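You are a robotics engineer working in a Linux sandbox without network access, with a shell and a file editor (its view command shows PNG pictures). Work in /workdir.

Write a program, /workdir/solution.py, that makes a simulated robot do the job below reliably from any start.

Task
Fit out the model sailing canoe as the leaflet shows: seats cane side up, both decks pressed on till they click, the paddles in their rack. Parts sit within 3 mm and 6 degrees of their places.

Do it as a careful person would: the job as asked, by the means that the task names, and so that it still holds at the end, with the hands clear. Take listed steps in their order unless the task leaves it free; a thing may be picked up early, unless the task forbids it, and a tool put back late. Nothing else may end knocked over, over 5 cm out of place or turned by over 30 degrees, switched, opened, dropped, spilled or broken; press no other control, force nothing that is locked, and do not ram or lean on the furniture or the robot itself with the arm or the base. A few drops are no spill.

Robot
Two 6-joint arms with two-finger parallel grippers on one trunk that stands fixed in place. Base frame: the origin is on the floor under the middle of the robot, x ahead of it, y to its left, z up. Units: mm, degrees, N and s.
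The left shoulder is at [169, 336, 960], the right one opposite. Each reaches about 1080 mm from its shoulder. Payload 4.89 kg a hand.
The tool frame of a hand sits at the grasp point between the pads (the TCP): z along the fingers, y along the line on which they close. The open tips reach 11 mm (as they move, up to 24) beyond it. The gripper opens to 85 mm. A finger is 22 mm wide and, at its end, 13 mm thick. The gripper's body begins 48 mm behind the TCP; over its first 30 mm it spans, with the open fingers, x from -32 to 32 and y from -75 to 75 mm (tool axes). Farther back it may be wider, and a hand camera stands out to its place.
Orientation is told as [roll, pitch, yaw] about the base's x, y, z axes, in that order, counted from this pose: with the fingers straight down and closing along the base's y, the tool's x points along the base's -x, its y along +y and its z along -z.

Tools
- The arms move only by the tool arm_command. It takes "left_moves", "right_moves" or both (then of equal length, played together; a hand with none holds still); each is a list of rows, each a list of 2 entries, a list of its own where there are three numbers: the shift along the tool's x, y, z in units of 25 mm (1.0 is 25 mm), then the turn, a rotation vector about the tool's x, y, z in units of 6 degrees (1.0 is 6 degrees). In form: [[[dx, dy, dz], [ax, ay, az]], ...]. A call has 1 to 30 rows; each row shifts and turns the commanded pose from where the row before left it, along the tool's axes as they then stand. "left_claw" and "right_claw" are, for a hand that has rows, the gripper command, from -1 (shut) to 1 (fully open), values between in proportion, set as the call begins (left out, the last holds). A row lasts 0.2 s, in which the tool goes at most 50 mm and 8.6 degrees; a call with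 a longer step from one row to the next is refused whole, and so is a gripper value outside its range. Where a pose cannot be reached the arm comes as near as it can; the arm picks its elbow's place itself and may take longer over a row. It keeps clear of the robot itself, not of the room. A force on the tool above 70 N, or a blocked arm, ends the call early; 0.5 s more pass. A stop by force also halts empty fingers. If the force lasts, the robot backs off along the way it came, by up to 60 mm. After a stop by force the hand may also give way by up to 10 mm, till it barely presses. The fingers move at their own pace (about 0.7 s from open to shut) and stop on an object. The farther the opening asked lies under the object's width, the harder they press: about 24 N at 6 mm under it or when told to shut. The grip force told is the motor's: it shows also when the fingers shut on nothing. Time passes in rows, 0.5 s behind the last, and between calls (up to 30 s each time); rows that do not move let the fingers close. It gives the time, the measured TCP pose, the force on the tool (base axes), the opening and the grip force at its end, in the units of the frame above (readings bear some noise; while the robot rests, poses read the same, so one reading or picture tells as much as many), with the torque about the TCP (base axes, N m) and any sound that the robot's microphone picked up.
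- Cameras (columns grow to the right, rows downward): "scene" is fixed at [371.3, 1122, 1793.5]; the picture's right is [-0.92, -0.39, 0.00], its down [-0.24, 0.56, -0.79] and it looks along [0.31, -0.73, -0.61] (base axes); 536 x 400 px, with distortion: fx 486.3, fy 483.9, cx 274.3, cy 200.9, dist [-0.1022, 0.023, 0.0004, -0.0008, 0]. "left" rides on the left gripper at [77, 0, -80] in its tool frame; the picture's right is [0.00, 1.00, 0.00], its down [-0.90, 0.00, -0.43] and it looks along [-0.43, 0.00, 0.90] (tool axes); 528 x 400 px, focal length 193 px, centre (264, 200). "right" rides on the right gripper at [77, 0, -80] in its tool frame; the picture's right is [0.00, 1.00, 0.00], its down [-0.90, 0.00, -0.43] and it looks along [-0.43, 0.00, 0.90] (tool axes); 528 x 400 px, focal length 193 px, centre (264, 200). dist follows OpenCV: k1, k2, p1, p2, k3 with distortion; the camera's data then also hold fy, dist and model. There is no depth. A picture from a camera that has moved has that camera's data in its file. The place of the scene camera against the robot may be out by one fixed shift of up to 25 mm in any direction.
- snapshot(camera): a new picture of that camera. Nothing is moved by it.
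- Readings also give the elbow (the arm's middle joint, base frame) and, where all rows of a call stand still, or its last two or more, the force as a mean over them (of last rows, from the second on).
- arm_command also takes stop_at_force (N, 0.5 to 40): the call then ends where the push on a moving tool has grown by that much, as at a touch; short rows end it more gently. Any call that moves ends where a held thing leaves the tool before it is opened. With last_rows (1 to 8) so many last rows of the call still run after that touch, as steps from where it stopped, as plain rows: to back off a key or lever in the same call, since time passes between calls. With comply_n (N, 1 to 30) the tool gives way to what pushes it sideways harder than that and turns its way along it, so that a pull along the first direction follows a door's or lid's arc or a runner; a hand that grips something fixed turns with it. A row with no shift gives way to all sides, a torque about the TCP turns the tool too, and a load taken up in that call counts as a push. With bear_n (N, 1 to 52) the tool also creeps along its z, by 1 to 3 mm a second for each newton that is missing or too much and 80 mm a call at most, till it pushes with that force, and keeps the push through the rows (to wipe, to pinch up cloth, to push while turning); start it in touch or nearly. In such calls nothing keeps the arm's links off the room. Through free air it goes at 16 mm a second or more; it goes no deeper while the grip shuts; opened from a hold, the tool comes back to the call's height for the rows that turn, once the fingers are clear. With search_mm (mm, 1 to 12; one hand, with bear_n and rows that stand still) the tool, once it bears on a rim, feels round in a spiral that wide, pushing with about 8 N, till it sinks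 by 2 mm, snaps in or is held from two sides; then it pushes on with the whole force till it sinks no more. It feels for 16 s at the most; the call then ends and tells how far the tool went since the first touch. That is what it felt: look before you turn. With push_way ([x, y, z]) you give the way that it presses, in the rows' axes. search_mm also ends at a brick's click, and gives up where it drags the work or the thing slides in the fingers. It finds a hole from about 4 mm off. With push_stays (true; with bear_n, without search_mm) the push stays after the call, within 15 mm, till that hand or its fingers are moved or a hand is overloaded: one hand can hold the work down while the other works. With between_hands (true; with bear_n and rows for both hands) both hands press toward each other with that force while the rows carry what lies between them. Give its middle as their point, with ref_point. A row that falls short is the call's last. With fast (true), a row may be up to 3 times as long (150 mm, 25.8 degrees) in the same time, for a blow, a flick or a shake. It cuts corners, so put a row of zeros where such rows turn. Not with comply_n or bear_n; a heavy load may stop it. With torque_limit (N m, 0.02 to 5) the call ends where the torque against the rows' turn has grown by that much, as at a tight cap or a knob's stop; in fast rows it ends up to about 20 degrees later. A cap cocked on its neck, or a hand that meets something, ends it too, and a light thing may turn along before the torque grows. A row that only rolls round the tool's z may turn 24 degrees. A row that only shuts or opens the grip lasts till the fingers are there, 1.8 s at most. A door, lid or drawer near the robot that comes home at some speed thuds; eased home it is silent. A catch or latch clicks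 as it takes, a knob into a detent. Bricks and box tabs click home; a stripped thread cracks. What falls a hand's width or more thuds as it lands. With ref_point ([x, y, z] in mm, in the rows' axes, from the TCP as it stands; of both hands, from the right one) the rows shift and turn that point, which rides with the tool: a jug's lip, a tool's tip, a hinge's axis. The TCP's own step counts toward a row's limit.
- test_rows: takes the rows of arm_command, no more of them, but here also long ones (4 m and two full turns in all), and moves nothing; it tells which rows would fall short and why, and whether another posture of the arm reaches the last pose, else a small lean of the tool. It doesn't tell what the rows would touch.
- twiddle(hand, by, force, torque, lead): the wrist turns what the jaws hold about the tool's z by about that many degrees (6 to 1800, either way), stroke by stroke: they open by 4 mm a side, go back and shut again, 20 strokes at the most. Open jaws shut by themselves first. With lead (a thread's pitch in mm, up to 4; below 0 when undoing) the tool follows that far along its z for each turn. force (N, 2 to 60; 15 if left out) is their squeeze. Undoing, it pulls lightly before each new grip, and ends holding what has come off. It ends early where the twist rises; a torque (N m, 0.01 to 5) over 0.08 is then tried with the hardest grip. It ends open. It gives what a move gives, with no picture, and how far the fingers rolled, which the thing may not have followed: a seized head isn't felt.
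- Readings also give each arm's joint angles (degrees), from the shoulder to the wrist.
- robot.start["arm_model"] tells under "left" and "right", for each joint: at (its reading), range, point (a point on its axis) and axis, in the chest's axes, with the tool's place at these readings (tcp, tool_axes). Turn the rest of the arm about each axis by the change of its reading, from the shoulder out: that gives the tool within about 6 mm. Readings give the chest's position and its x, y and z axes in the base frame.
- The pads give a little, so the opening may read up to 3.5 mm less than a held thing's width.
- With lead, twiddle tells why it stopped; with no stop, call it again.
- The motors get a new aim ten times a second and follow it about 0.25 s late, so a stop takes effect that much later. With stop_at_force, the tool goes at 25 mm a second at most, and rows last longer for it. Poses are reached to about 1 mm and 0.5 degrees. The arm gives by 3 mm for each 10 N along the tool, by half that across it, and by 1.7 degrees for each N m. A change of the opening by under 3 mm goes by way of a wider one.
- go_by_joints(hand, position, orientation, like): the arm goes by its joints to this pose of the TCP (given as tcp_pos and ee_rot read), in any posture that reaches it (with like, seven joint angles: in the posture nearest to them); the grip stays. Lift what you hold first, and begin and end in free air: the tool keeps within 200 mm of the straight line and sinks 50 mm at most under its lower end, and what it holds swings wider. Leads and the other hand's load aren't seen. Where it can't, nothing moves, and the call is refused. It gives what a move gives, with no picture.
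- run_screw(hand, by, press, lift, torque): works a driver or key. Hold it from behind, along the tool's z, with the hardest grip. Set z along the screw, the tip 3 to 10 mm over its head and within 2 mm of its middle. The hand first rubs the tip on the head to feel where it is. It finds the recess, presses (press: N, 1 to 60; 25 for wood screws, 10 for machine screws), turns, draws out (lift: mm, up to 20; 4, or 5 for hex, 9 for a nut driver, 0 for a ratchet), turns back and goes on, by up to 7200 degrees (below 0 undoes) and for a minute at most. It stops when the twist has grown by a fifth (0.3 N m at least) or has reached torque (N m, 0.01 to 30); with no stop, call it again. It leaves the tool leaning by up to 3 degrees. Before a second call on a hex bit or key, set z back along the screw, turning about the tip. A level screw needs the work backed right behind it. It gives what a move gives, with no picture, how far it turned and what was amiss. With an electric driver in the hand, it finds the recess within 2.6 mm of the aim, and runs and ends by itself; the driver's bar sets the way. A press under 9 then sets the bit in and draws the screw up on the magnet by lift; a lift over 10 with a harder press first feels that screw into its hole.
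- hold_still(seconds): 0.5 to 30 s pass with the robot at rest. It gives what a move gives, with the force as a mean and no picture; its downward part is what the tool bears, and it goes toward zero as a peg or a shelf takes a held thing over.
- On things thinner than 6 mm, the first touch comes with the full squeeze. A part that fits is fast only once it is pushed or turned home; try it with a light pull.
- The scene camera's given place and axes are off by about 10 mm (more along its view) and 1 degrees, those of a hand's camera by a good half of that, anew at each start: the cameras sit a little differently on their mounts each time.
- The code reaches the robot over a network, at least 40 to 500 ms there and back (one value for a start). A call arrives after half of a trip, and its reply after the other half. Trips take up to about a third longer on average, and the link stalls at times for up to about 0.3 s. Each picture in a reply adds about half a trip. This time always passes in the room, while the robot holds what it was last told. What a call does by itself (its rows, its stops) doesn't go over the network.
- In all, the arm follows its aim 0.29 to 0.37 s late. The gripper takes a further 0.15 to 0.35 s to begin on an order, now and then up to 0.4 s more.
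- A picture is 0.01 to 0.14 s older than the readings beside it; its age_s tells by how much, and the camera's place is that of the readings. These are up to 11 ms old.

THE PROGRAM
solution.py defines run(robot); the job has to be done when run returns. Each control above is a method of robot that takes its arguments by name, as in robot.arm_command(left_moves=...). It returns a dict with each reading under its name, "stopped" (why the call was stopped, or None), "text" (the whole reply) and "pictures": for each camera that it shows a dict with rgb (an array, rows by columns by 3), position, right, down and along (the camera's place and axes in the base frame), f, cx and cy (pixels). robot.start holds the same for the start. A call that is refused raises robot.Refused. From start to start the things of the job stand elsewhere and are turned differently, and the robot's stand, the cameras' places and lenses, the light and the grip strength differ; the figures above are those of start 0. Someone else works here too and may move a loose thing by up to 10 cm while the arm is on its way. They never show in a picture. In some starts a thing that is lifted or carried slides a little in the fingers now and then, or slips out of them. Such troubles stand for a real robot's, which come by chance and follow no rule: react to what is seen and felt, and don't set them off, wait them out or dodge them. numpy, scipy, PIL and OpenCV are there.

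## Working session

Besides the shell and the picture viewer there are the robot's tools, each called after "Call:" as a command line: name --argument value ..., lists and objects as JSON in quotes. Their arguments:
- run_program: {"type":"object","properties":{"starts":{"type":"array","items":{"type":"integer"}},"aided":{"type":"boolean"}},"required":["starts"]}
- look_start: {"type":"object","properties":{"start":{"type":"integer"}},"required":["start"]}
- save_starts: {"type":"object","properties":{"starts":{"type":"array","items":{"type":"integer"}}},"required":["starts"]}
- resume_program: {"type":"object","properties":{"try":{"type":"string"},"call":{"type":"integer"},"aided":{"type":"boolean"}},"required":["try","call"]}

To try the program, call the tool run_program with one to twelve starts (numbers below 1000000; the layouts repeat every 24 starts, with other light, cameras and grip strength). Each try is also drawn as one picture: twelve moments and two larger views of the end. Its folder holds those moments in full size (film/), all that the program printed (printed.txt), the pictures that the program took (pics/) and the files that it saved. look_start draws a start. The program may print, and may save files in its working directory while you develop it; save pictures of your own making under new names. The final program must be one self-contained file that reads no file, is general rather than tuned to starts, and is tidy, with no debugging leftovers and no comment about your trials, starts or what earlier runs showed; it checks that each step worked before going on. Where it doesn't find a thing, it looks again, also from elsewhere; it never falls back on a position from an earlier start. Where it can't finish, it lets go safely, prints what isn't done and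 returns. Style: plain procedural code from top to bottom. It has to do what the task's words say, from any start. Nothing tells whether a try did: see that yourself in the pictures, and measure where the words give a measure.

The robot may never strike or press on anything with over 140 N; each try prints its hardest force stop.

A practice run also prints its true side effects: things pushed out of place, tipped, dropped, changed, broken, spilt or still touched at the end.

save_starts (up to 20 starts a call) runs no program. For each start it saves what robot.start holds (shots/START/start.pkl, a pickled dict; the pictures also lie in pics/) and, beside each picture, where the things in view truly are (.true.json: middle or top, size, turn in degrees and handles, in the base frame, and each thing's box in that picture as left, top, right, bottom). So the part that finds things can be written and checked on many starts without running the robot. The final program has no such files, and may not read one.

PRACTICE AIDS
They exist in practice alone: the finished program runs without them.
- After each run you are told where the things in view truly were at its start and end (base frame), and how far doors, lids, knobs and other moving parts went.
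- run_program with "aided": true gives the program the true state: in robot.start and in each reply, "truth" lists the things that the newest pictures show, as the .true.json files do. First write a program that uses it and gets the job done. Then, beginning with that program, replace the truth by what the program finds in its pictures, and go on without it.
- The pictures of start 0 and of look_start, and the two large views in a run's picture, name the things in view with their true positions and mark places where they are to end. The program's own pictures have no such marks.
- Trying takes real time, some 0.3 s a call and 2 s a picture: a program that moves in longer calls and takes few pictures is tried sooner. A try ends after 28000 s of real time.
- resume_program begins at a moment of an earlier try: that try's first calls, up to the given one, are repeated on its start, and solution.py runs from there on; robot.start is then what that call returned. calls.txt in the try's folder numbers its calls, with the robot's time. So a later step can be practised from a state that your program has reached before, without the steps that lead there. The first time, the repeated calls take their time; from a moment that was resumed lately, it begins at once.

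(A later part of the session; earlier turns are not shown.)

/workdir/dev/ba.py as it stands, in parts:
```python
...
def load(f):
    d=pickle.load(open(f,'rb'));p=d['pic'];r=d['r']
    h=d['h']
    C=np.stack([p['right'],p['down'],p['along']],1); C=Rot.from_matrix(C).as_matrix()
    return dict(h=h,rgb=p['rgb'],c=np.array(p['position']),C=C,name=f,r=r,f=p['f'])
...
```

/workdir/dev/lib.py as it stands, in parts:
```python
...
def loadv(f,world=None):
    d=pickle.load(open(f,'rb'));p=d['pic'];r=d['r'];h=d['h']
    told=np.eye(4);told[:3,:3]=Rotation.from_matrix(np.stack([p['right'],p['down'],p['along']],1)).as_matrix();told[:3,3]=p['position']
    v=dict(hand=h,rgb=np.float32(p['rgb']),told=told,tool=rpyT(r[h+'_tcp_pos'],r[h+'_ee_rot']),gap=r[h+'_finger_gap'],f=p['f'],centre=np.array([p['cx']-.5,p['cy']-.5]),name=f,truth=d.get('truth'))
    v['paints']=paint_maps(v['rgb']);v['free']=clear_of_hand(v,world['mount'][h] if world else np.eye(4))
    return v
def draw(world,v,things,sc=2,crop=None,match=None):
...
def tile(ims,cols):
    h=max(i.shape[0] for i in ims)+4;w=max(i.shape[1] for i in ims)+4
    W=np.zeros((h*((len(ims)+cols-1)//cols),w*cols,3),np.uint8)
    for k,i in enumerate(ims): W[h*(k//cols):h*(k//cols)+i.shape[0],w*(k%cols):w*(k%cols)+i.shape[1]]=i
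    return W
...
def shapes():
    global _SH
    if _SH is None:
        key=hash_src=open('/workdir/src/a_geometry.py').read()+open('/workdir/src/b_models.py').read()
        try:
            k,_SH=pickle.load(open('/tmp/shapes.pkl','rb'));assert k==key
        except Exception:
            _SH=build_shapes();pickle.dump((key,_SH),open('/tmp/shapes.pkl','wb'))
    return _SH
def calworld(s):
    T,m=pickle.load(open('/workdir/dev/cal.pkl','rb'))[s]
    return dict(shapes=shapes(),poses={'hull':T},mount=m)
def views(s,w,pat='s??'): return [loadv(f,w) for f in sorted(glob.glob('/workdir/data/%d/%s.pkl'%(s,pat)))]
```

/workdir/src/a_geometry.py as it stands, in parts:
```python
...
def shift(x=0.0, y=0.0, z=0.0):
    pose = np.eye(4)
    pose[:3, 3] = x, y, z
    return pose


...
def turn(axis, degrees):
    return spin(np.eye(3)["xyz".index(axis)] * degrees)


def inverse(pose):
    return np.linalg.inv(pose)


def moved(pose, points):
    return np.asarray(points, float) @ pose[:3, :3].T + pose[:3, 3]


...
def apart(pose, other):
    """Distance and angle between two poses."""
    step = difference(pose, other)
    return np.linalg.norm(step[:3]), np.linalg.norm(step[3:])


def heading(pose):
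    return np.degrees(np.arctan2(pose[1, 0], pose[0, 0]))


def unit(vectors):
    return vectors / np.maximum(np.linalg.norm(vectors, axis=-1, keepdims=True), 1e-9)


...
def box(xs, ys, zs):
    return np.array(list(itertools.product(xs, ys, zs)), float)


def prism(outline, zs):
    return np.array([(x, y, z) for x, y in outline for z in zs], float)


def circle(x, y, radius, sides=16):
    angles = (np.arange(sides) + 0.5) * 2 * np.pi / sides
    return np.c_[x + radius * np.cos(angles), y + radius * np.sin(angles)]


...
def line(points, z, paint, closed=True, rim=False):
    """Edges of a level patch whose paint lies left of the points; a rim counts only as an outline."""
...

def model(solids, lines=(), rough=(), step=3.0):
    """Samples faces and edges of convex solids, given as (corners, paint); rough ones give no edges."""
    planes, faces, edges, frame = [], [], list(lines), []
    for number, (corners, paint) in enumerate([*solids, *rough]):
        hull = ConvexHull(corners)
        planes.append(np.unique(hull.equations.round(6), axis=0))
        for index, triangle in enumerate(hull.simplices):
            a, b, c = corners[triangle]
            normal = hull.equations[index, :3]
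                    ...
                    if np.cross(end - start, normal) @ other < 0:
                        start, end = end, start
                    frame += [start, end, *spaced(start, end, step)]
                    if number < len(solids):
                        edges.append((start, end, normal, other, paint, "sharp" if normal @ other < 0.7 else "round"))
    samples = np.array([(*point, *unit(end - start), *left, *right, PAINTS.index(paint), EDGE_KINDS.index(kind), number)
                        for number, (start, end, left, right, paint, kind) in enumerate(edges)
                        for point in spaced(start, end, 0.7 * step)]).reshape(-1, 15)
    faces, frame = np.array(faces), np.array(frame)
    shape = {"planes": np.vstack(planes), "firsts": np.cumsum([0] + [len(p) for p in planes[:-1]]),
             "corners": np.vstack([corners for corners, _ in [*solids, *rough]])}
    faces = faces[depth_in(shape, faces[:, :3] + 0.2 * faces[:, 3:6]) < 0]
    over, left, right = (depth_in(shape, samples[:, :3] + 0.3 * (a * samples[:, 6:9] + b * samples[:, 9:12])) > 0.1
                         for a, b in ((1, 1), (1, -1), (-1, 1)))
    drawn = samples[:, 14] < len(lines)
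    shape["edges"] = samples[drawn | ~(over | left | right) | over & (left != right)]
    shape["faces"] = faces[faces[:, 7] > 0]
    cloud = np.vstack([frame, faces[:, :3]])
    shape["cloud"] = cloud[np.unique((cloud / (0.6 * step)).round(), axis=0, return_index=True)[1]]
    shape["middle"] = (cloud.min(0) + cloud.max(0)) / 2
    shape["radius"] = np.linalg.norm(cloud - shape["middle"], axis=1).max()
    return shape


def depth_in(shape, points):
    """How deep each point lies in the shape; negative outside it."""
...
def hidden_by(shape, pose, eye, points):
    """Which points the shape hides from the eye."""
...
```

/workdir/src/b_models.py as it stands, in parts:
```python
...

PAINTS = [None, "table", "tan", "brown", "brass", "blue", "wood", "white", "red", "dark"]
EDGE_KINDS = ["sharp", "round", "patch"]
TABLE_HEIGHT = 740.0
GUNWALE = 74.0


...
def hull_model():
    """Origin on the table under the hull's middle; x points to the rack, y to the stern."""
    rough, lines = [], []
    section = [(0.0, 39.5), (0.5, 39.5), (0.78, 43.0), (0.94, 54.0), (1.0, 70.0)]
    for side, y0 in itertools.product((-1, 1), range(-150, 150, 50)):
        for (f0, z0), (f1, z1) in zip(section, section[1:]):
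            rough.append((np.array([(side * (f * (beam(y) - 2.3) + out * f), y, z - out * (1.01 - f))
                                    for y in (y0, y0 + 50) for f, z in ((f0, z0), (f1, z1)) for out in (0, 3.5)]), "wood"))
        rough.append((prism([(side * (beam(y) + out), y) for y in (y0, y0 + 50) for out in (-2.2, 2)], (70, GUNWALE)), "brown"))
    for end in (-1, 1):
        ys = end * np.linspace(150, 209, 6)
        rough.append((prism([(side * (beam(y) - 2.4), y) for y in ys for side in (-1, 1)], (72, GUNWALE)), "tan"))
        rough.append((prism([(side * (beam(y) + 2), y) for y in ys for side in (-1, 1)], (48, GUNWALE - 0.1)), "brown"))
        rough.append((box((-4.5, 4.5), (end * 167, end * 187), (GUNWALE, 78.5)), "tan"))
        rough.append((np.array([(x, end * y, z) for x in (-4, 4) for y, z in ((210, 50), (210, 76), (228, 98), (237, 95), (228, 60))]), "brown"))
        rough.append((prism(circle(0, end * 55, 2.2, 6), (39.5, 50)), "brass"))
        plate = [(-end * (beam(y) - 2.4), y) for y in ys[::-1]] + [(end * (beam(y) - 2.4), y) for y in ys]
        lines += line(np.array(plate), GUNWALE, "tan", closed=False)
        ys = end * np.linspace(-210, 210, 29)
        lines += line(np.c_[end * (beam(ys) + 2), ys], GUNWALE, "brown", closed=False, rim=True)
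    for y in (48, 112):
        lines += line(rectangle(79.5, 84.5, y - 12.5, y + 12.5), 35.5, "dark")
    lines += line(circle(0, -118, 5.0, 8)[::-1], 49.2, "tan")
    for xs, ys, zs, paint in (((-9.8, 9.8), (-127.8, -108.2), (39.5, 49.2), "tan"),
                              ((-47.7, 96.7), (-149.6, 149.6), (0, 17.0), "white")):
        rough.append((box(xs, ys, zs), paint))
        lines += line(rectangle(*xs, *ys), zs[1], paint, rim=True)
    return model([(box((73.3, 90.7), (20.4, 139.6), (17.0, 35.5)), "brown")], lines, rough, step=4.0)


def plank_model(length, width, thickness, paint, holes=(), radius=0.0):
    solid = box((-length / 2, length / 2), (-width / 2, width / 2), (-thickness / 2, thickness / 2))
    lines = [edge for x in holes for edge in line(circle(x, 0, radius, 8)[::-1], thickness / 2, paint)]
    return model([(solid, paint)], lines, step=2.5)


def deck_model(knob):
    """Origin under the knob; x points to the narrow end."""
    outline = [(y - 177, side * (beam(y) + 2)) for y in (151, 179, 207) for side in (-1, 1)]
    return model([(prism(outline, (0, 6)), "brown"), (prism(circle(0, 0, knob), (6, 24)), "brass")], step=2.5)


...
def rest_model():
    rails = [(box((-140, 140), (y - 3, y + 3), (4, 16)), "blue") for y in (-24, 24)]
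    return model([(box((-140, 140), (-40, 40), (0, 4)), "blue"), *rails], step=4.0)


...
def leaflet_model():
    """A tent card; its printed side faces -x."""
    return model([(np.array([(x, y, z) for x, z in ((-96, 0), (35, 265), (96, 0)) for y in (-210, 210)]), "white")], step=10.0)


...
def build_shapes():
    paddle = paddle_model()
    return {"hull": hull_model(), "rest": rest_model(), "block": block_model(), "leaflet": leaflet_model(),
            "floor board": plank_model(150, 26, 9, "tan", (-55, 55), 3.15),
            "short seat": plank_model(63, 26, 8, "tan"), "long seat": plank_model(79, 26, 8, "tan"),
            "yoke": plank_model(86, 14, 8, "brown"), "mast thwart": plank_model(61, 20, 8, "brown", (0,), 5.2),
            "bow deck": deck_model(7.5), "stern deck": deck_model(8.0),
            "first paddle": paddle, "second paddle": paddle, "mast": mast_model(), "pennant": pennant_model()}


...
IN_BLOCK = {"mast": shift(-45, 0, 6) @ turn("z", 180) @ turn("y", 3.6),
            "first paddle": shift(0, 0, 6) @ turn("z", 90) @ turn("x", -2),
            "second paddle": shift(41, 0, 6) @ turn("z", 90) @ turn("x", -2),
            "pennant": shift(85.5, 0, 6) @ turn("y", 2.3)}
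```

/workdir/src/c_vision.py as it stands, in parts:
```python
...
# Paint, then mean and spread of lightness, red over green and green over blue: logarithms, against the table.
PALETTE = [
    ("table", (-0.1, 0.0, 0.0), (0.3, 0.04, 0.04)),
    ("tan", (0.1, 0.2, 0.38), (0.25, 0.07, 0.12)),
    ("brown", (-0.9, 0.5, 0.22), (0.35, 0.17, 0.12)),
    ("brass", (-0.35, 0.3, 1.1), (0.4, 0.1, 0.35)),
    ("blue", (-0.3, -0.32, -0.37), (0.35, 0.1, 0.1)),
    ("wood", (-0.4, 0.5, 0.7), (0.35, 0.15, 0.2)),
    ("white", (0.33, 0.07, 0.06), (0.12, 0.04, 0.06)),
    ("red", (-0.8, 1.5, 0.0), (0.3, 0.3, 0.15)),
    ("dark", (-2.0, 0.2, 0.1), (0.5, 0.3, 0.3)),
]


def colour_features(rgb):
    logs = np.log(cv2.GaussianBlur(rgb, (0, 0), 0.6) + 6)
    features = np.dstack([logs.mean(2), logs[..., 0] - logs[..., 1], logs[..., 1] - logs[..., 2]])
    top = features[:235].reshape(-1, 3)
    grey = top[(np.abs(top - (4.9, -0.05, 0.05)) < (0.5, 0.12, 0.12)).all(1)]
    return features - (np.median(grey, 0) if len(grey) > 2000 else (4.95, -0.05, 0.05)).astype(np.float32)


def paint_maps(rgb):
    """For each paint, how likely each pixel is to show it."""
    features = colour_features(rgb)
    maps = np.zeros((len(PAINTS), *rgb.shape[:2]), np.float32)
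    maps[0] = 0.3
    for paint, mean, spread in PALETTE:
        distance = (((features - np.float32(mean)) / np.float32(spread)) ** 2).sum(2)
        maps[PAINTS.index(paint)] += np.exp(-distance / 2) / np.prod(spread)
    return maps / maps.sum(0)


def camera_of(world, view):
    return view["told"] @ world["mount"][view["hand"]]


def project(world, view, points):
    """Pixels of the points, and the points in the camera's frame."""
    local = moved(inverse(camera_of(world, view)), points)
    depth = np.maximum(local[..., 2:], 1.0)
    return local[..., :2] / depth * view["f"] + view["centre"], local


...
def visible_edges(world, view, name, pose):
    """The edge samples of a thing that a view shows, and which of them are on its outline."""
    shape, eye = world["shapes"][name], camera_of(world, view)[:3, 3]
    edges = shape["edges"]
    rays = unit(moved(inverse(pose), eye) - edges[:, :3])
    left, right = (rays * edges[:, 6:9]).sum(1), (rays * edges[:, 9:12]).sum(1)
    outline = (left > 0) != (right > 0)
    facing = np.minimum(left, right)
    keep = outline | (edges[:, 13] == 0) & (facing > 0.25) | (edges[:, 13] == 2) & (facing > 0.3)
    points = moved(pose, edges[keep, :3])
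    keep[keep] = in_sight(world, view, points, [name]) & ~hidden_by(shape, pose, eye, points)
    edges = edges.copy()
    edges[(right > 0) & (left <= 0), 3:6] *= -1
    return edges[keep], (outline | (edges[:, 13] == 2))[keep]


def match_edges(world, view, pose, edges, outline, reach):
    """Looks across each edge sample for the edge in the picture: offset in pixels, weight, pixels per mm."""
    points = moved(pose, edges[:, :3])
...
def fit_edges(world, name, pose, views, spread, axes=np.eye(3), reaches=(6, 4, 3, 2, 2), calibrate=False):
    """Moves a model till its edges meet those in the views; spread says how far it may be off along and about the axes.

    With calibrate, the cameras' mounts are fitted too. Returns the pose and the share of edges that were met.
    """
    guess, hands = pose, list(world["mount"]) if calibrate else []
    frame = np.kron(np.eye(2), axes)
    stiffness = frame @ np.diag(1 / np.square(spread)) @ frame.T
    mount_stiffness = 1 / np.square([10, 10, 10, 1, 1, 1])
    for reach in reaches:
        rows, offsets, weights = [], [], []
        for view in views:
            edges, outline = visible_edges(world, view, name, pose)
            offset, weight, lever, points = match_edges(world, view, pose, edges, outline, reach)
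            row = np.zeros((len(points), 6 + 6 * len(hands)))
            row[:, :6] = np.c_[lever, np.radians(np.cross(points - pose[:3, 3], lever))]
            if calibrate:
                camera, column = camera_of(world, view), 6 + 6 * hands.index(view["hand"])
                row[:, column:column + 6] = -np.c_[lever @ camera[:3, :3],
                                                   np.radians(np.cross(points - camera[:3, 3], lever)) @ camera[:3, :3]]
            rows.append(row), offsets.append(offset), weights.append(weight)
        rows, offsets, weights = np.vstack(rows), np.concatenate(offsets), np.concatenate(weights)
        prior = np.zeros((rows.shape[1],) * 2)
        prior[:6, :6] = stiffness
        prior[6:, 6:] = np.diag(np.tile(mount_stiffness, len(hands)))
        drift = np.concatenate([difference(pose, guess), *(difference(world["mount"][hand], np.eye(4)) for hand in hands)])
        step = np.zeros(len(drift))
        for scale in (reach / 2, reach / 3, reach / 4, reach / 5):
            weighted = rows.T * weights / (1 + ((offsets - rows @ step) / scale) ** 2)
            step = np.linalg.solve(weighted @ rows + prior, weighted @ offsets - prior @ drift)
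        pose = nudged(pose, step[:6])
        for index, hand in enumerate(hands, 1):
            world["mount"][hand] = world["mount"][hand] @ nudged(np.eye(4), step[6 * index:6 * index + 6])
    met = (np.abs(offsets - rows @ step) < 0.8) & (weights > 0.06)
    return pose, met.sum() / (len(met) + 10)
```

```bash
cd /workdir/src && python3 - <<'EOF'
import re
s=open('c_vision.py').read()
a=s.index('PALETTE = [');b=s.index('def colour_features')
s=s[:a]+'''PALETTE = [
    ("table", (-0.1, 0.0, 0.0), (0.25, 0.018, 0.028)),
    ("tan", (0.12, 0.17, 0.42), (0.14, 0.035, 0.1)),
    ("tan", (-0.15, 0.14, 0.28), (0.26, 0.04, 0.08)),
    ("brown", (-0.85, 0.41, 0.24), (0.22, 0.06, 0.06)),
    ("brown", (-0.6, 0.27, 0.09), (0.22, 0.06, 0.045)),
    ("brown", (-0.15, 0.13, 0.02), (0.22, 0.04, 0.025)),
    ("brass", (-0.3, 0.24, 0.85), (0.35, 0.08, 0.2)),
    ("brass", (-1.5, 0.53, 1.0), (0.3, 0.08, 0.3)),
    ("blue", (-0.38, -0.21, -0.25), (0.28, 0.045, 0.045)),
    ("ash", (-0.45, 0.3, 0.42), (0.28, 0.055, 0.13)),
    ("cedar", (-0.15, 0.37, 0.47), (0.17, 0.06, 0.13)),
    ("cedar", (-0.63, 0.52, 0.65), (0.27, 0.08, 0.15)),
    ("white", (0.3, 0.05, 0.05), (0.1, 0.02, 0.035)),
    ("white", (0.1, 0.07, 0.11), (0.18, 0.02, 0.035)),
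    ("red", (-0.75, 0.9, 0.1), (0.22, 0.2, 0.1)),
    ("dark", (-1.9, 0.15, 0.05), (0.4, 0.2, 0.2)),
]


'''+s[b:]
a=s.index('    maps[0] = 0.3');b=s.index('def camera_of')
s=s[:a]+'''    for paint, mean, spread in PALETTE:
        maps[PAINTS.index(paint)] += np.exp(-(((features - np.float32(mean)) / np.float32(spread)) ** 2).sum(2) / 2)
    return maps / (maps + maps[1] * (np.arange(len(PAINTS)) != 1)[:, None, None].astype(np.float32) + 0.03)


'''+s[b:]
s+='''
def colour_evidence(world, name, view, behind):
    """Paint maps running from -1 to 1, and 0 where the hand or one of the known things may be in the way."""
    mask = view["free"].copy()
    for other, pose in world["poses"].items():
        if other != name and other not in behind:
            shape = world["shapes"][other]
            pixels, local = project(world, view, moved(pose, shape["corners"]))
            for solid in shape["solids"]:
                if local[solid, 2].min() > 5:
                    outline = cv2.convexHull(pixels[solid].round().astype(np.int32))
                    cv2.fillConvexPoly(mask, outline, 0)
                    cv2.polylines(mask, [outline], True, 0, 2)
    return mask * (2 * view["paints"] - 1), mask


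def colour_scores(world, name, poses, views, evidence):
    """How well each pose covers the thing's paint and leaves none of it just outside: 1 at best."""
    faces, edges = world["shapes"][name]["few faces"], world["shapes"][name]["few edges"]
    points = np.vstack([faces[:, :3], edges[:, :3] + 3.5 * unit(edges[:, 6:9] + edges[:, 9:12])])
    paints = np.r_[faces[:, 7], edges[:, 12]].astype(int)
    points = points @ poses[:, :3, :3].transpose(0, 2, 1) + poses[:, None, :3, 3]
    total, seen = np.zeros(len(poses)), np.zeros(len(poses))
    for view, (maps, mask) in zip(views, evidence):
        eyes = np.einsum("nji,nj->ni", poses[:, :3, :3], camera_of(world, view)[:3, 3] - poses[:, :3, 3])
        area = np.maximum(eyes @ faces[:, 3:6].T - (faces[:, :3] * faces[:, 3:6]).sum(1), 0)
        left, right = (eyes @ normal.T > (edges[:, :3] * normal).sum(1) for normal in (edges[:, 6:9], edges[:, 9:12]))
        halo = left != right
        weights = np.c_[0.65 * area / (area.sum(1, keepdims=True) + 1e-6), -0.35 * halo / (halo.sum(1, keepdims=True) + 1e-6)]
        pixels = np.clip(project(world, view, points)[0] + 0.5, 0, np.array(mask.shape[::-1]) - 1).astype(int)
        total += (weights * maps[paints, pixels[..., 1], pixels[..., 0]]).sum(1)
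        seen += (np.abs(weights) * mask[pixels[..., 1], pixels[..., 0]]).sum(1)
    return total / (0.8 * seen + 0.2 * min(len(views), 3))


def scattered(world, poses, spread, axes=np.eye(3)):
    """Each pose with a random step along and about the axes."""
    steps = world["random"].normal(size=(len(poses), 6)) * spread
    result = poses.copy()
    result[:, :3, 3] += steps[:, :3] @ axes.T
    result[:, :3, :3] = Rotation.from_rotvec(steps[:, 3:] @ axes.T, degrees=True).as_matrix() @ poses[:, :3, :3]
    return result


def best_distinct(poses, scores, count, distance, angle):
    chosen, scores = [], scores.copy()
    while len(chosen) < count and np.isfinite(scores).any():
        best = poses[scores.argmax()]
        chosen.append(best)
        aligned = (poses[:, :3, :3] * best[:3, :3]).sum((1, 2)) > 1 + 2 * np.cos(np.radians(angle))
        scores[aligned & (np.linalg.norm(poses[:, :3, 3] - best[:3, 3], axis=1) < distance)] = -np.inf
    return np.array(chosen)


def seeds_on_paint(world, name, stances, views, evidence, count=5000):
    """Random poses, each in one of the stances over the table, that put some face of the thing on a pixel of its paint."""
    random, faces = world["random"], world["shapes"][name]["few faces"]
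    paint = np.bincount(faces[:, 7].astype(int)).argmax()
    found = [np.argwhere(maps[paint] > 0.4) for maps, _ in evidence]
    seeds = [np.zeros((0, 4, 4))]
    for view, pixels in zip(views, found):
        share = int(np.ceil(count * np.sqrt(len(pixels)) / (sum(np.sqrt(len(other)) for other in found) + 1)))
        if share:
            camera = camera_of(world, view)
            rays = np.c_[(random.choice(pixels, share)[:, ::-1] - view["centre"]) / view["f"], np.ones(share)] @ camera[:3, :3].T
            poses = np.tile(np.eye(4), (share, 1, 1))
            poses[:, :3, :3] = Rotation.from_euler("z", random.uniform(0, 2 * np.pi, (share, 1))).as_matrix()
            poses = shift(z=world["table"]) @ poses @ random.choice(stances, share)
            spots = np.einsum("nij,nj->ni", poses[:, :3, :3], random.choice(faces[faces[:, 7] == paint, :3], share)) + poses[:, :3, 3]
            hits = camera[:3, 3] + rays * ((spots[:, 2] - camera[2, 3]) / np.minimum(rays[:, 2], -0.05))[:, None]
            poses[:, :2, 3] += (hits - spots)[:, :2]
            seeds.append(poses[((poses[:, :2, 3] > WORK_AREA[0]) & (poses[:, :2, 3] < WORK_AREA[1])).all(1)])
    return np.concatenate(seeds)


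def search(world, name, seeds, views, evidence, spread, axes=np.eye(3), keep=(16, 4)):
    """Improves the most promising seeds by colour, then by edges. Returns pose, share of edges met and colour score."""
    if not len(seeds):
        return None, 0.0, 0.0
    size = world["shapes"][name]["radius"]
    poses, scores = seeds, colour_scores(world, name, seeds, views, evidence)
    for count, scales in zip(keep, ((1, 1, 1, 0.7, 0.7, 0.5), (0.7, 0.5, 0.5, 0.35, 0.35, 0.25, 0.25, 0.15))):
        poses = best_distinct(poses, scores, count, size / 4, 20)
        for scale in scales:
            tries = scattered(world, np.repeat(poses, 30, 0), scale * np.array(spread), axes)
            tries[::30] = poses
            scores = colour_scores(world, name, tries, views, evidence).reshape(-1, 30)
            poses, scores = tries[np.arange(len(poses)) * 30 + scores.argmax(1)], scores.max(1)
    results = []
    for pose in poses[scores >= scores.max() - 0.2]:
        pose, met = fit_edges(world, name, pose, views, spread, axes, reaches=(4, 3, 2, 2))
        results.append((pose, met, colour_scores(world, name, pose[None], views, evidence)[0]))
    return max(results, key=lambda result: result[1] + result[2])

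'''
open('c_vision.py','w').write(s)

s=open('a_geometry.py').read()
s=s.replace('''             "corners": np.vstack([corners for corners, _ in [*solids, *rough]])}
''','''             "corners": np.vstack(pieces),
             "solids": np.split(np.arange(sum(map(len, pieces))), np.cumsum([len(p) for p in pieces[:-1]]))}
''').replace("    faces, frame = np.array(faces), np.array(frame)\n","    faces, frame, pieces = np.array(faces), np.array(frame), [corners for corners, _ in [*solids, *rough]]\n")
s=s.replace('''    return shape


def depth_in''','''    pick_samples(shape)
    return shape


def pick_samples(shape, count=110):
    """A few faces, evenly by area, and a few edges: enough to score a pose by colour."""
    area = np.cumsum(shape["faces"][:, 6])
    shape["few faces"] = shape["faces"][np.searchsorted(area, (np.arange(count) + 0.5) / count * area[-1])]
    edges = shape["edges"][shape["edges"][:, 13] < 2]
    shape["few edges"] = edges[np.linspace(0, len(edges) - 1, count).astype(int)]


def depth_in''')
open('a_geometry.py','w').write(s)

s=open('b_models.py').read()
s=s.replace('"blue", "wood", "white"','"blue", "ash", "cedar", "white"').replace('for out in (0, 3.5)]), "wood"))','for out in (0, 3.5)]), "cedar"))').replace('"wood"','"ash"')
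s=s.replace("TABLE_HEIGHT = 740.0\n","TABLE_HEIGHT = 740.0\nWORK_AREA = np.array([(560, -800), (1250, 700)])\n")
s=s.replace('''    return model([(box((73.3, 90.7), (20.4, 139.6), (17.0, 35.5)), "brown")], lines, rough, step=4.0)
''','''    shape = model([(box((73.3, 90.7), (20.4, 139.6), (17.0, 35.5)), "brown")], lines, rough, step=4.0)
    faces = shape["faces"][shape["faces"][:, 5] > 0.5]
    shape["faces"] = faces[~hidden_by(shape, np.eye(4), np.array([0, 0, 900.0]), faces[:, :3])]
    pick_samples(shape, 250)
    return shape
''')
s=s.replace("prism(outline, (0, 6))","prism(outline, (0.8, 7))").replace("prism(circle(0, 0, knob), (6, 24))","prism(circle(0, 0, knob), (7, 24))")
s=s.replace("(y - 3, y + 3), (4, 16))","(y - 3, y + 3), (6, 16))").replace("(-40, 40), (0, 4))","(-40, 40), (1, 6))").replace("(35, 265)","(57, 265)")
open('b_models.py','w').write(s)
EOF
cat > d_survey.py <<'EOF'

# ---------------------------------------------------------------- finding things

PLANKS = ["floor board", "long seat", "short seat", "yoke", "mast thwart"]
DECKS = ["bow deck", "stern deck"]
LEVEL = np.array([6, 6, 0.5, 0.3, 0.3, 6])
ANY_WAY = np.array([4, 4, 4, 9, 9, 7])


def stances(name):
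    """How a thing may lie or stand on the table, or on other things there."""
    if name in PLANKS:
        return np.array([shift(z=z) for z in (4, 4, 4, 12, 20)])
    return np.eye(4)[None]


def find(world, name, views, spread, near=None):
    """Searches the views for a thing, if given only near a point. Returns pose, share of edges met and colour score."""
    evidence = [colour_evidence(world, name, view, ["rest"]) for view in views]
    seeds = seeds_on_paint(world, name, stances(name), views, evidence)
    if near is not None:
        seeds = seeds[np.linalg.norm(seeds[:, :2, 3] - near[:2], axis=1) < 160]
    return search(world, name, seeds, views, evidence, spread)

EOF
cd ../dev && sed -i "s/return dict(shapes=shapes(),poses={'hull':T},mount=m)/return dict(shapes=shapes(),poses={'hull':T},mount=m,random=np.random.default_rng(0),table=T[2,3])/" lib.py && cat >> lib.py <<'EOF'
def symdiff(n,A,B):
    c=[np.eye(4)]
    if n in PLANKS or n in('rest','block') or 'paddle' in n: c.append(turn('z',180))
    return min((apart(A@k,B) for k in c),key=lambda a:a[1])
EOF
cat > f1.py <<'EOF'
from lib import *
from multiprocessing import Pool
cv2.setNumThreads(1);shapes();PP=pickle.load(open('poses.pkl','rb'))
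def one(s):
    w=calworld(s);m=w['mount'];w['mount']={h:np.eye(4) for h in m};H=w['poses'].pop('hull');V=views(s,w);P=PP[s];o=[];t=time.time()
    T,q,c=find(w,'hull',V,[8,8,.5,.3,.3,3]);o.append('hull %.0f/%.0f q%.2f c%.2f'%(*apart(T,H),q,c))
    w['mount']=m;w['poses']['hull']=H;V=views(s,w)
    for n in ['leaflet','rest','block','floor board','long seat','short seat','bow deck','stern deck','yoke','mast thwart']:
        T,q,c=find(w,n,V,ANY_WAY if n in PLANKS else LEVEL*(2 if n=='leaflet' else 1))
        d=symdiff(n,T,P[n])
        if 'deck' in n: d=min(symdiff(n,T,P[k]) for k in DECKS)
        o.append('%s%s %.0f/%.0f q%.2f c%.2f'%('**' if d[0]>3 or d[1]>6 else '',n[:5],*d,q,c))
        w['poses'][n]=T
        if n=='block':
            for k in IN_BLOCK: w['poses'][k]=P[k]
    return '%d %.0fs '%(s,time.time()-t)+'|'.join(o)
with Pool(2) as p:
    for r in p.imap(one,map(int,sys.argv[1:])): print(r)
EOF
export OMP_NUM_THREADS=1 OPENBLAS_NUM_THREADS=1; time python3 f1.py 0 1 2 3 4 5
```

```text
0 43s hull 2/1 q0.60 c0.46|**leafl 4/3 q0.89 c0.70|**rest 16/0 q0.75 c0.33|block 0/1 q0.88 c0.54|floor 0/1 q0.96 c0.93|long  0/0 q0.86 c0.90|short 1/3 q0.91 c0.77|bow d 0/1 q0.86 c0.75|stern 1/1 q0.94 c0.53|**yoke 2/47 q0.74 c0.71|mast  0/2 q0.91 c0.81
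1 43s hull 7/1 q0.80 c0.50|**leafl 5/4 q0.53 c0.53|rest 2/1 q0.84 c0.36|block 1/0 q0.85 c0.64|floor 1/0 q0.89 c0.90|long  0/1 q0.85 c0.89|short 0/1 q0.79 c0.82|bow d 2/0 q0.86 c0.72|stern 2/2 q0.86 c0.68|**yoke 2/42 q0.70 c0.71|mast  0/1 q0.92 c0.85
2 41s hull 2/1 q0.53 c0.45|**leafl 5/4 q0.90 c0.75|rest 2/0 q0.81 c0.30|block 1/0 q0.74 c0.50|floor 0/0 q0.75 c0.72|long  1/1 q0.76 c0.93|short 0/0 q0.90 c0.87|bow d 1/1 q0.86 c0.63|stern 1/2 q0.77 c0.71|yoke 1/2 q0.80 c0.66|mast  0/3 q0.77 c0.78
3 41s hull 4/1 q0.66 c0.54|**leafl 5/3 q0.94 c0.73|rest 1/1 q0.86 c0.30|block 1/0 q0.89 c0.59|floor 0/1 q0.91 c0.81|long  0/0 q0.83 c0.85|short 1/1 q0.80 c0.82|bow d 1/1 q0.88 c0.74|stern 1/1 q0.93 c0.58|yoke 0/1 q0.85 c0.62|**mast  2/34 q0.82 c0.88
4 40s hull 8/1 q0.71 c0.49|**leafl 5/4 q0.89 c0.75|rest 1/0 q0.85 c0.38|block 1/1 q0.90 c0.67|floor 0/0 q0.92 c0.97|long  0/1 q0.79 c0.93|short 0/2 q0.82 c0.89|bow d 0/1 q0.88 c0.77|stern 1/1 q0.90 c0.44|yoke 0/1 q0.80 c0.62|mast  1/1 q0.91 c0.78
5 41s hull 5/1 q0.59 c0.45|**leafl 4/3 q0.91 c0.74|rest 1/0 q0.84 c0.33|block 1/0 q0.83 c0.59|floor 0/0 q0.93 c0.91|long  0/1 q0.78 c0.87|**short 2/22 q0.79 c0.83|bow d 1/1 q0.87 c0.68|stern 1/0 q0.94 c0.63|yoke 0/1 q0.85 c0.61|mast  0/1 q0.96 c0.78
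real	2m14.328s
user	3m56.772s
sys	0m16.629s
```

```bash
cd /workdir/src && python3 - <<'EOF'
s=open('c_vision.py').read()
s=s.replace('''    edges = edges.copy()
    edges[(right > 0) & (left <= 0), 3:6] *= -1
    return edges[keep], (outline | (edges[:, 13] == 2))[keep]
''','''    edges = edges.copy()
    edges[(right > 0) & (left <= 0), 3:6] *= -1
    outward = unit(np.cross(edges[:, 3:6], rays))
    corner = (edges[:, 6:9] + edges[:, 9:12]) / (1.001 + (edges[:, 6:9] * edges[:, 9:12]).sum(1, keepdims=True))
    edges[:, :3] += shape["bevel"] * (np.where(outline[:, None], outward, unit(corner)) - corner)
    return edges[keep], (outline | (edges[:, 13] == 2))[keep]
''')
s=s.replace("rows, offsets, weights = [], [], []","rows, offsets, weights, outlines = [], [], [], []").replace("weights.append(weight)\n","weights.append(weight), outlines.append(outline)\n")
s=s.replace('''    met = (np.abs(offsets - rows @ step) < 0.8) & (weights > 0.06)
    return pose, met.sum() / (len(met) + 10)
''','''    met = (np.exp(-((offsets - rows @ step) / 0.8) ** 2) * np.minimum(weights / 0.15, 1))[np.concatenate(outlines)]
    return pose, met.sum() / (len(met) + 5)
''')
open('c_vision.py','w').write(s)
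s=open('a_geometry.py').read()
s=s.replace("rough=(), step=3.0):","rough=(), step=3.0, bevel=0.0):").replace('''"corners": np.vstack(pieces),''','''"corners": np.vstack(pieces), "bevel": bevel,''')
s=s.replace('''    edges = shape["edges"][shape["edges"][:, 13] < 2]
''','''    edges = shape["edges"][shape["edges"][:, 13] < 2]
    edges = edges[~hidden_by(shape, np.eye(4), np.array([0, 0, -9000.0]), halo_of(edges))]
''').replace('''def depth_in''','''def halo_of(edges):
    """Points a little outside the edges."""
    return edges[:, :3] + 3.5 * unit(edges[:, 6:9] + edges[:, 9:12])


def depth_in''')
open('a_geometry.py','w').write(s)
s=open('c_vision.py').read()
s=s.replace("edges[:, :3] + 3.5 * unit(edges[:, 6:9] + edges[:, 9:12])])","halo_of(edges)])")
open('c_vision.py','w').write(s)
EOF
cd ../dev; ls ../runs/007_start4/*.pkl | xargs -n1 basename | tr '\n' ' '; cat > f2.py <<'EOF'
from lib import *
w=calworld(4);PP=pickle.load(open('poses.pkl','rb'))[4];w['poses']=dict(PP)
A=[loadv(f,w) for f in sorted(glob.glob('/workdir/runs/007_start4/*.pkl'))]
for n in PLANKS+DECKS+list(IN_BLOCK):
    V=[v for v in A if np.linalg.norm(camera_of(w,v)[:3,3]-moved(PP[n],w['shapes'][n]['middle']))<(200 if n not in IN_BLOCK else 260) and len(visible_edges(w,v,n,PP[n])[0])>50]
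    o=[]
    for b in (0,.5,1,1.5,2):
        w['shapes'][n]['bevel']=b
        T,q=fit_edges(w,n,PP[n],V,[5,5,5,5,5,5],reaches=(4,3,2,2))
        o.append('%.1f: q%.3f z%.2f t%.1f'%(b,q,T[2,3],np.degrees(np.arccos(T[2,2]))))
    print(n,len(V),' | '.join(o))
EOF
python3 f2.py
```

```text
p00.pkl p01.pkl p02.pkl p03.pkl p04.pkl p05.pkl p06.pkl p07.pkl p08.pkl p09.pkl p10.pkl p11.pkl p12.pkl p13.pkl p14.pkl p15.pkl p16.pkl p17.pkl p18.pkl p19.pkl p20.pkl p21.pkl p22.pkl p23.pkl p24.pkl q25.pkl q26.pkl q27.pkl q28.pkl q29.pkl q30.pkl q31.pkl q32.pkl q33.pkl q34.pkl q35.pkl q36.pkl q37.pkl floor board 4 0.0: q0.728 z744.56 t0.1 | 0.5: q0.798 z744.87 t0.9 | 1.0: q0.826 z745.16 t1.8 | 1.5: q0.818 z745.46 t2.8 | 2.0: q0.777 z745.78 t3.9
long seat 5 0.0: q0.662 z759.83 t0.4 | 0.5: q0.709 z760.69 t0.8 | 1.0: q0.790 z760.69 t1.8 | 1.5: q0.808 z760.50 t3.2 | 2.0: q0.771 z760.30 t4.8
short seat 8 0.0: q0.590 z743.45 t0.7 | 0.5: q0.604 z743.76 t1.1 | 1.0: q0.640 z744.12 t1.2 | 1.5: q0.698 z744.34 t1.2 | 2.0: q0.683 z744.48 t2.1
yoke 4 0.0: q0.700 z758.33 t3.4 | 0.5: q0.713 z758.81 t3.3 | 1.0: q0.715 z759.28 t2.7 | 1.5: q0.727 z759.76 t2.8 | 2.0: q0.743 z760.11 t2.7
mast thwart 11 0.0: q0.674 z743.96 t0.6 | 0.5: q0.773 z744.20 t0.3 | 1.0: q0.822 z744.39 t1.2 | 1.5: q0.796 z744.52 t2.5 | 2.0: q0.721 z744.64 t3.6
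bow deck 5 0.0: q0.800 z740.76 t0.5 | 0.5: q0.813 z741.05 t0.3 | 1.0: q0.804 z741.36 t0.3 | 1.5: q0.799 z741.64 t0.1 | 2.0: q0.800 z741.91 t0.1
stern deck 7 0.0: q0.762 z740.49 t0.3 | 0.5: q0.767 z740.59 t0.3 | 1.0: q0.747 z740.80 t0.6 | 1.5: q0.712 z741.00 t0.7 | 2.0: q0.668 z741.23 t0.8
mast 7 0.0: q0.820 z745.58 t3.6 | 0.5: q0.822 z745.59 t3.6 | 1.0: q0.825 z745.59 t3.6 | 1.5: q0.829 z745.58 t3.6 | 2.0: q0.828 z745.53 t3.6
first paddle 12 0.0: q0.766 z745.43 t2.1 | 0.5: q0.786 z745.72 t2.1 | 1.0: q0.792 z745.85 t2.1 | 1.5: q0.782 z745.96 t2.1 | 2.0: q0.762 z746.10 t2.2
second paddle 12 0.0: q0.759 z745.24 t2.1 | 0.5: q0.776 z745.44 t2.2 | 1.0: q0.780 z745.66 t2.2 | 1.5: q0.763 z745.79 t2.3 | 2.0: q0.739 z745.99 t2.3
pennant 9 0.0: q0.818 z745.71 t2.4 | 0.5: q0.812 z745.72 t2.4 | 1.0: q0.785 z745.74 t2.5 | 1.5: q0.741 z745.90 t2.5 | 2.0: q0.704 z746.15 t2.4
```

```bash
cd /workdir/dev; cat > f3.py <<'EOF'
from lib import *
from multiprocessing import Pool
cv2.setNumThreads(1);shapes();PP=pickle.load(open('poses.pkl','rb'))
Z={'floor board':4.5,'long seat':20,'short seat':4,'yoke':20,'mast thwart':4,'bow deck':0,'stern deck':0}
def one(s):
    w=calworld(s);w['poses']=dict(PP[s]);V=views(s,w)+views(s,w,'c??');out={}
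    if s==4: V+=[loadv(f,w) for f in sorted(glob.glob('/workdir/runs/007_start4/*.pkl'))]
    for n,z in Z.items():
        T=PP[s][n]
        if abs(T[2,3]-740.5-z)>2 or T[2,2]<np.cos(np.radians(5)): continue
        T=shift(*T[:2,3],w['table']+z)@turn('z',heading(T))
        T,q=fit_edges(w,n,T,V,[3,3,.001,.001,.001,3],reaches=(3,2,2));R=[]
        for v in V:
            e,o=visible_edges(w,v,n,T);off,wt,lv,X=match_edges(w,v,T,e,o,2);lv=lv@T[:3,:3]
            k=o&(wt>.15)&(e[:,13]==0)&(e[:,12]!=4)&(np.linalg.norm(lv,axis=1)>0.5);e,off,lv=e[k],off[k],lv[k]
            n1,n2=e[:,6:9],e[:,9:12];c=(n1+n2)/(1+(n1*n2).sum(1,keepdims=True));sc=np.linalg.norm(lv,axis=1)
            bev=sc-(lv*c).sum(1);vert=np.abs(c[:,2])<.1;top=c[:,2]>.5;bot=c[:,2]<-.5
            cx=np.where(np.abs(np.abs(n1[:,0])-1)<.01,n1[:,0],0)+np.where(np.abs(np.abs(n2[:,0])-1)<.01,n2[:,0],0)
            side=lv[:,:2]*c[:,:2]
            F=np.c_[lv[:,0]*cx,side.sum(1)-lv[:,0]*cx,lv[:,2]*top,-lv[:,2]*bot,bev*top,bev*bot,bev*vert,np.ones(len(e))]
            R.append(np.c_[F,lv[:,0],lv[:,1],np.cross(e[:,:3],lv)[:,2],off])
        out[n]=np.vstack(R)
    return out
with Pool(2) as p: R=p.map(one,range(24))
print('dL/2 dW/2 dtop dbottom(down) bevtop bevbot bevvert pxbias')
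for n in Z:
    B=[r[n] for r in R if n in r and len(r[n])>30];A=np.zeros((sum(map(len,B)),8+3*len(B)));y=np.concatenate([b[:,-1] for b in B]);i=0
    for k,b in enumerate(B): A[i:i+len(b),:8]=b[:,:8];A[i:i+len(b),8+3*k:11+3*k]=b[:,8:11];i+=len(b)
    for drop in ([],[7]):
        A2=A.copy();A2[:,drop]=0;x=np.zeros(A.shape[1])
        for sc in(1,.5,.4,.4):
            W=A2.T/(1+((y-A2@x)/sc)**2);x=np.linalg.solve(W@A2+np.eye(len(x))*.01,W@y)
        print(n,len(y),x[:8],'mad %.3f'%np.median(np.abs(y-A2@x)))
EOF
export OMP_NUM_THREADS=1 OPENBLAS_NUM_THREADS=1; time python3 f3.py
```

```text
dL/2 dW/2 dtop dbottom(down) bevtop bevbot bevvert pxbias
floor board 41132 [-0.28 -0.19  0.23 -0.04  0.59  0.31  3.43  0.01] mad 0.197
floor board 41132 [-0.26 -0.18  0.26 -0.01  0.63  0.36  3.46  0.  ] mad 0.197
long seat 23948 [ 0.14  0.11  0.28  0.77  0.96  2.59  0.13 -0.13] mad 0.195
long seat 23948 [-0.   -0.03  0.15  0.34  0.91  2.01  0.03  0.  ] mad 0.193
short seat 8996 [-0.36 -0.12  0.38  0.33  1.33  1.32  0.06 -0.08] mad 0.232
short seat 8996 [-0.45 -0.22  0.3   0.19  1.28  1.13 -0.04  0.  ] mad 0.229
yoke 19320 [-0.15  0.09  0.36 -0.12  2.69  2.3   1.45 -0.07] mad 0.185
yoke 19320 [-0.22  0.01  0.35 -0.13  2.8   2.44  1.45  0.  ] mad 0.185
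mast thwart 13596 [ 0.14  0.11  0.29 -0.59  1.48  0.16  1.37 -0.15] mad 0.156
mast thwart 13596 [-0.03 -0.04 -0.02 -0.91  1.11 -0.21  1.24  0.  ] mad 0.158
bow deck 15797 [ 0.12  0.1   0.94  0.63  1.45  1.57  1.47 -0.12] mad 0.154
bow deck 15797 [-0.   -0.02  0.76  0.47  1.24  1.41  1.37  0.  ] mad 0.157
stern deck 17379 [ 0.14  0.13  1.2   0.69  1.78  1.29  1.34 -0.22] mad 0.169
stern deck 17379 [-0.12 -0.12  0.95  0.36  1.53  0.94  1.11  0.  ] mad 0.169
real	1m55.922s
user	3m26.392s
sys	0m3.278s
```

```bash
cd /workdir/src && python3 - <<'EOF'
s=open('b_models.py').read()
a=s.index('def plank_model');b=s.index('def deck_model')
s=s[:a]+'''def plank_model(length, width, thickness, paint, bevel, holes=(), radius=0.0):
    """Origin in the middle; x runs along it."""
    solid = box((-length / 2, length / 2), (-width / 2, width / 2), (-thickness / 2, thickness / 2))
    lines = [edge for x in holes for edge in line(circle(x, 0, radius, 8)[::-1], thickness / 2, paint)]
    return model([(solid, paint)], lines, step=2.5, bevel=bevel)


'''+s[b:]
s=s.replace('prism(outline, (0.8, 7))','prism(outline, (0.2, 7.9))').replace('(7, 24)), "brass")], step=2.5)','(7.9, 24)), "brass")],\n                 step=2.5, bevel=1.3)')
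s=s.replace('(120, 131)), "ash")], step=2.5)','(120, 131)), "ash")], step=2.5, bevel=0.8)')
s=s.replace('plank_model(150, 26, 9, "tan", (-55, 55), 3.15)','plank_model(149.6, 25.7, 9, "tan", 0.6, (-55, 55), 3.15)')
s=s.replace('plank_model(63, 26, 8, "tan")','plank_model(62.7, 25.9, 8, "tan", 1.3)').replace('plank_model(79, 26, 8, "tan")','plank_model(79, 25.9, 8, "tan", 1.3)')
s=s.replace('plank_model(86, 14, 8, "brown")','plank_model(85.7, 14, 8, "brown", 2.3)').replace('plank_model(61, 20, 8, "brown", (0,), 5.2)','plank_model(61, 20, 8, "brown", 1.2, (0,), 5.2)')
open('b_models.py','w').write(s)

s=open('c_vision.py').read()
a=s.index('    paints = np.r_[faces[:, 7]');b=s.index('def scattered')
s=s[:a]+'''    points, paints = np.float32(np.c_[points, np.ones(len(points))].T), np.r_[faces[:, 7], edges[:, 12]].astype(int)
    middles = poses[:, :3] @ np.r_[world["shapes"][name]["middle"], 1]
    total, seen = np.zeros(len(poses)), np.zeros(len(poses))
    for view, (maps, mask) in zip(views, evidence):
        pixels, local = project(world, view, middles)
        margin = world["shapes"][name]["radius"] * view["f"] / np.maximum(local[:, 2:], 1)
        shown = (np.abs(pixels - view["centre"]) < view["centre"] + margin).all(1) & (local[:, 2] > 20)
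        relative = inverse(camera_of(world, view)) @ poses[shown]
        eyes = -np.einsum("nji,nj->ni", relative[:, :3, :3], relative[:, :3, 3])
        area = np.maximum(eyes @ faces[:, 3:6].T - (faces[:, :3] * faces[:, 3:6]).sum(1), 0)
        left, right = (eyes @ normal.T > (edges[:, :3] * normal).sum(1) for normal in (edges[:, 6:9], edges[:, 9:12]))
        halo = left != right
        weights = np.c_[area * (0.65 / (area.sum(1, keepdims=True) + 1e-6)), halo * (-0.35 / (halo.sum(1, keepdims=True) + 1e-6))]
        x, y, z = (np.float32(relative[:, axis]) @ points for axis in range(3))
        scale = np.float32(view["f"]) / np.maximum(z, 1)
        columns = np.clip(x * scale + np.float32(view["centre"][0] + 0.5), 0, mask.shape[1] - 1).astype(np.int32)
        rows = np.clip(y * scale + np.float32(view["centre"][1] + 0.5), 0, mask.shape[0] - 1).astype(np.int32)
        spots = rows * mask.shape[1] + columns
        total[shown] += (weights * maps.take(spots + paints * mask.size)).sum(1)
        seen[shown] += (np.abs(weights) * mask.take(spots)).sum(1)
    return total / (0.8 * seen + 0.2 * min(len(views), 3))


'''+s[b:]
s=s.replace("count=5000","count=3000")
open('c_vision.py','w').write(s)

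s=open('d_survey.py').read()
s=s.replace('''    return search(world, name, seeds, views, evidence, spread)
''','''    return rather_level(world, name, search(world, name, seeds, views, evidence, spread), views, evidence)


def levelled(pose):
    return shift(*pose[:3, 3]) @ turn("z", heading(pose))


def rather_level(world, name, found, views, evidence):
    """A plank is taken to lie level unless a leaning pose fits the pictures clearly better."""
    if name not in PLANKS or found[0] is None:
        return found
    seeds = np.array([shift(z=z) @ levelled(found[0]) for z in (-3, 0, 3)])
    level = search(world, name, seeds, views, evidence, [2, 2, 3, 0.2, 0.2, 3], keep=(1, 1))
    return level if level[1] + level[2] > found[1] + found[2] - 0.05 else found
''')
open('d_survey.py','w').write(s)
EOF
cd ../dev; sed -i "s/o.append('%s%s %.0f\/%.0f q%.2f c%.2f'%('\*\*' if d\[0\]>3 or d\[1\]>6 else '',n\[:5\],\*d,q,c))/o+=['%s%s %.0f\/%.0f q%.2f c%.2f'%('**' if d[0]>3 or d[1]>6 else '',n[:5],*d,q,c)]*int(d[0]>3+3*(n=='leaflet') or d[1]>6 or q<.6 or c<.5)/" f1.py; export OMP_NUM_THREADS=1 OPENBLAS_NUM_THREADS=1; time python3 f1.py $(seq 0 23)
```

```text
0 20s hull 2/0 q0.47 c0.47|**leafl 4/180 q0.72 c0.72
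1 20s hull 7/1 q0.69 c0.50|**leafl 51/4 q0.59 c0.56
2 21s hull 5/1 q0.41 c0.48
3 20s hull 3/1 q0.55 c0.54|**yoke 3/34 q0.84 c0.75
4 20s hull 6/1 q0.52 c0.50|**leafl 27/178 q0.26 c0.79|stern 1/1 q0.86 c0.46|**yoke 2/40 q0.82 c0.70
5 21s hull 7/1 q0.50 c0.46|**short 2/16 q0.77 c0.89
6 20s hull 3/1 q0.54 c0.43|**yoke 3/33 q0.78 c0.76
7 19s hull 3/0 q0.57 c0.56
8 19s hull 9/0 q0.52 c0.48
9 19s hull 7/2 q0.39 c0.44|**short 3/20 q0.77 c0.84|**yoke 3/35 q0.79 c0.72
10 20s hull 4/0 q0.61 c0.51|**short 7/3 q0.62 c0.41|**yoke 3/38 q0.80 c0.74
11 19s hull 9/0 q0.50 c0.49|**leafl 19/178 q0.25 c0.80|**short 1222/47 q0.66 c0.42|**yoke 3/34 q0.75 c0.74
12 20s hull 9/1 q0.35 c0.44|block 0/1 q0.74 c0.45|**long  2/9 q0.77 c0.93|**stern 6/106 q0.55 c0.41
13 21s hull 5/1 q0.52 c0.51|**yoke 3/33 q0.80 c0.74
14 19s hull 5/0 q0.57 c0.54|**mast  6/39 q0.49 c0.39
15 22s hull 1/1 q0.59 c0.53|**rest 43/1 q0.65 c0.61|block 1/1 q0.70 c0.49
16 23s hull 3/1 q0.36 c0.53|**leafl 70/180 q0.59 c0.69|**yoke 2/41 q0.80 c0.72
17 20s hull 7/1 q0.42 c0.51|**leafl 5/179 q0.65 c0.77|**yoke 3/33 q0.77 c0.75
18 22s hull 3/1 q0.40 c0.44|**stern 3/1 q0.69 c0.43|**yoke 3/32 q0.77 c0.71|**mast  3/14 q0.64 c0.79
19 22s hull 10/1 q0.50 c0.48|**short 2/18 q0.74 c0.89
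20 22s hull 6/1 q0.42 c0.44|**yoke 3/35 q0.76 c0.70
21 21s hull 7/0 q0.54 c0.51|**leafl 420/96 q0.45 c0.58|**short 4/1 q0.79 c0.56
22 20s hull 6/1 q0.58 c0.51|**short 1229/72 q0.70 c0.47|**bow d 6/109 q0.74 c0.53|**stern 5/2 q0.63 c0.54
23 24s hull 10/1 q0.37 c0.41
real	4m29.877s
user	8m34.884s
sys	0m5.428s
```

```bash
cd /workdir/dev; cat > f4.py <<'EOF'
from lib import *
PP=pickle.load(open('poses.pkl','rb'));ims=[]
for s,n,pi in((16,'yoke',3),(14,'mast thwart',3),(5,'short seat',2),(18,'stern deck',3)):
    w=calworld(s);w['poses']=dict(PP[s]);V=views(s,w)[:3]
    T=PP[s][n] if n!='yoke' else levelled(PP[s][n])
    for v in V:
        c=project(w,v,T[None,:3,3])[0][0]
        ims.append(draw(w,v,{n:T},4,(64,*c)))
        v2=dict(v,rgb=np.dstack([v['paints'][pi],v['paints'][9+1]*0,v['paints'][1]])*255);ims.append(draw(w,v2,{n:T},4,(64,*c)))
cv2.imwrite('/tmp/a.png',tile(ims,6))
EOF
python3 f4.py
```

```text
(no output)
```

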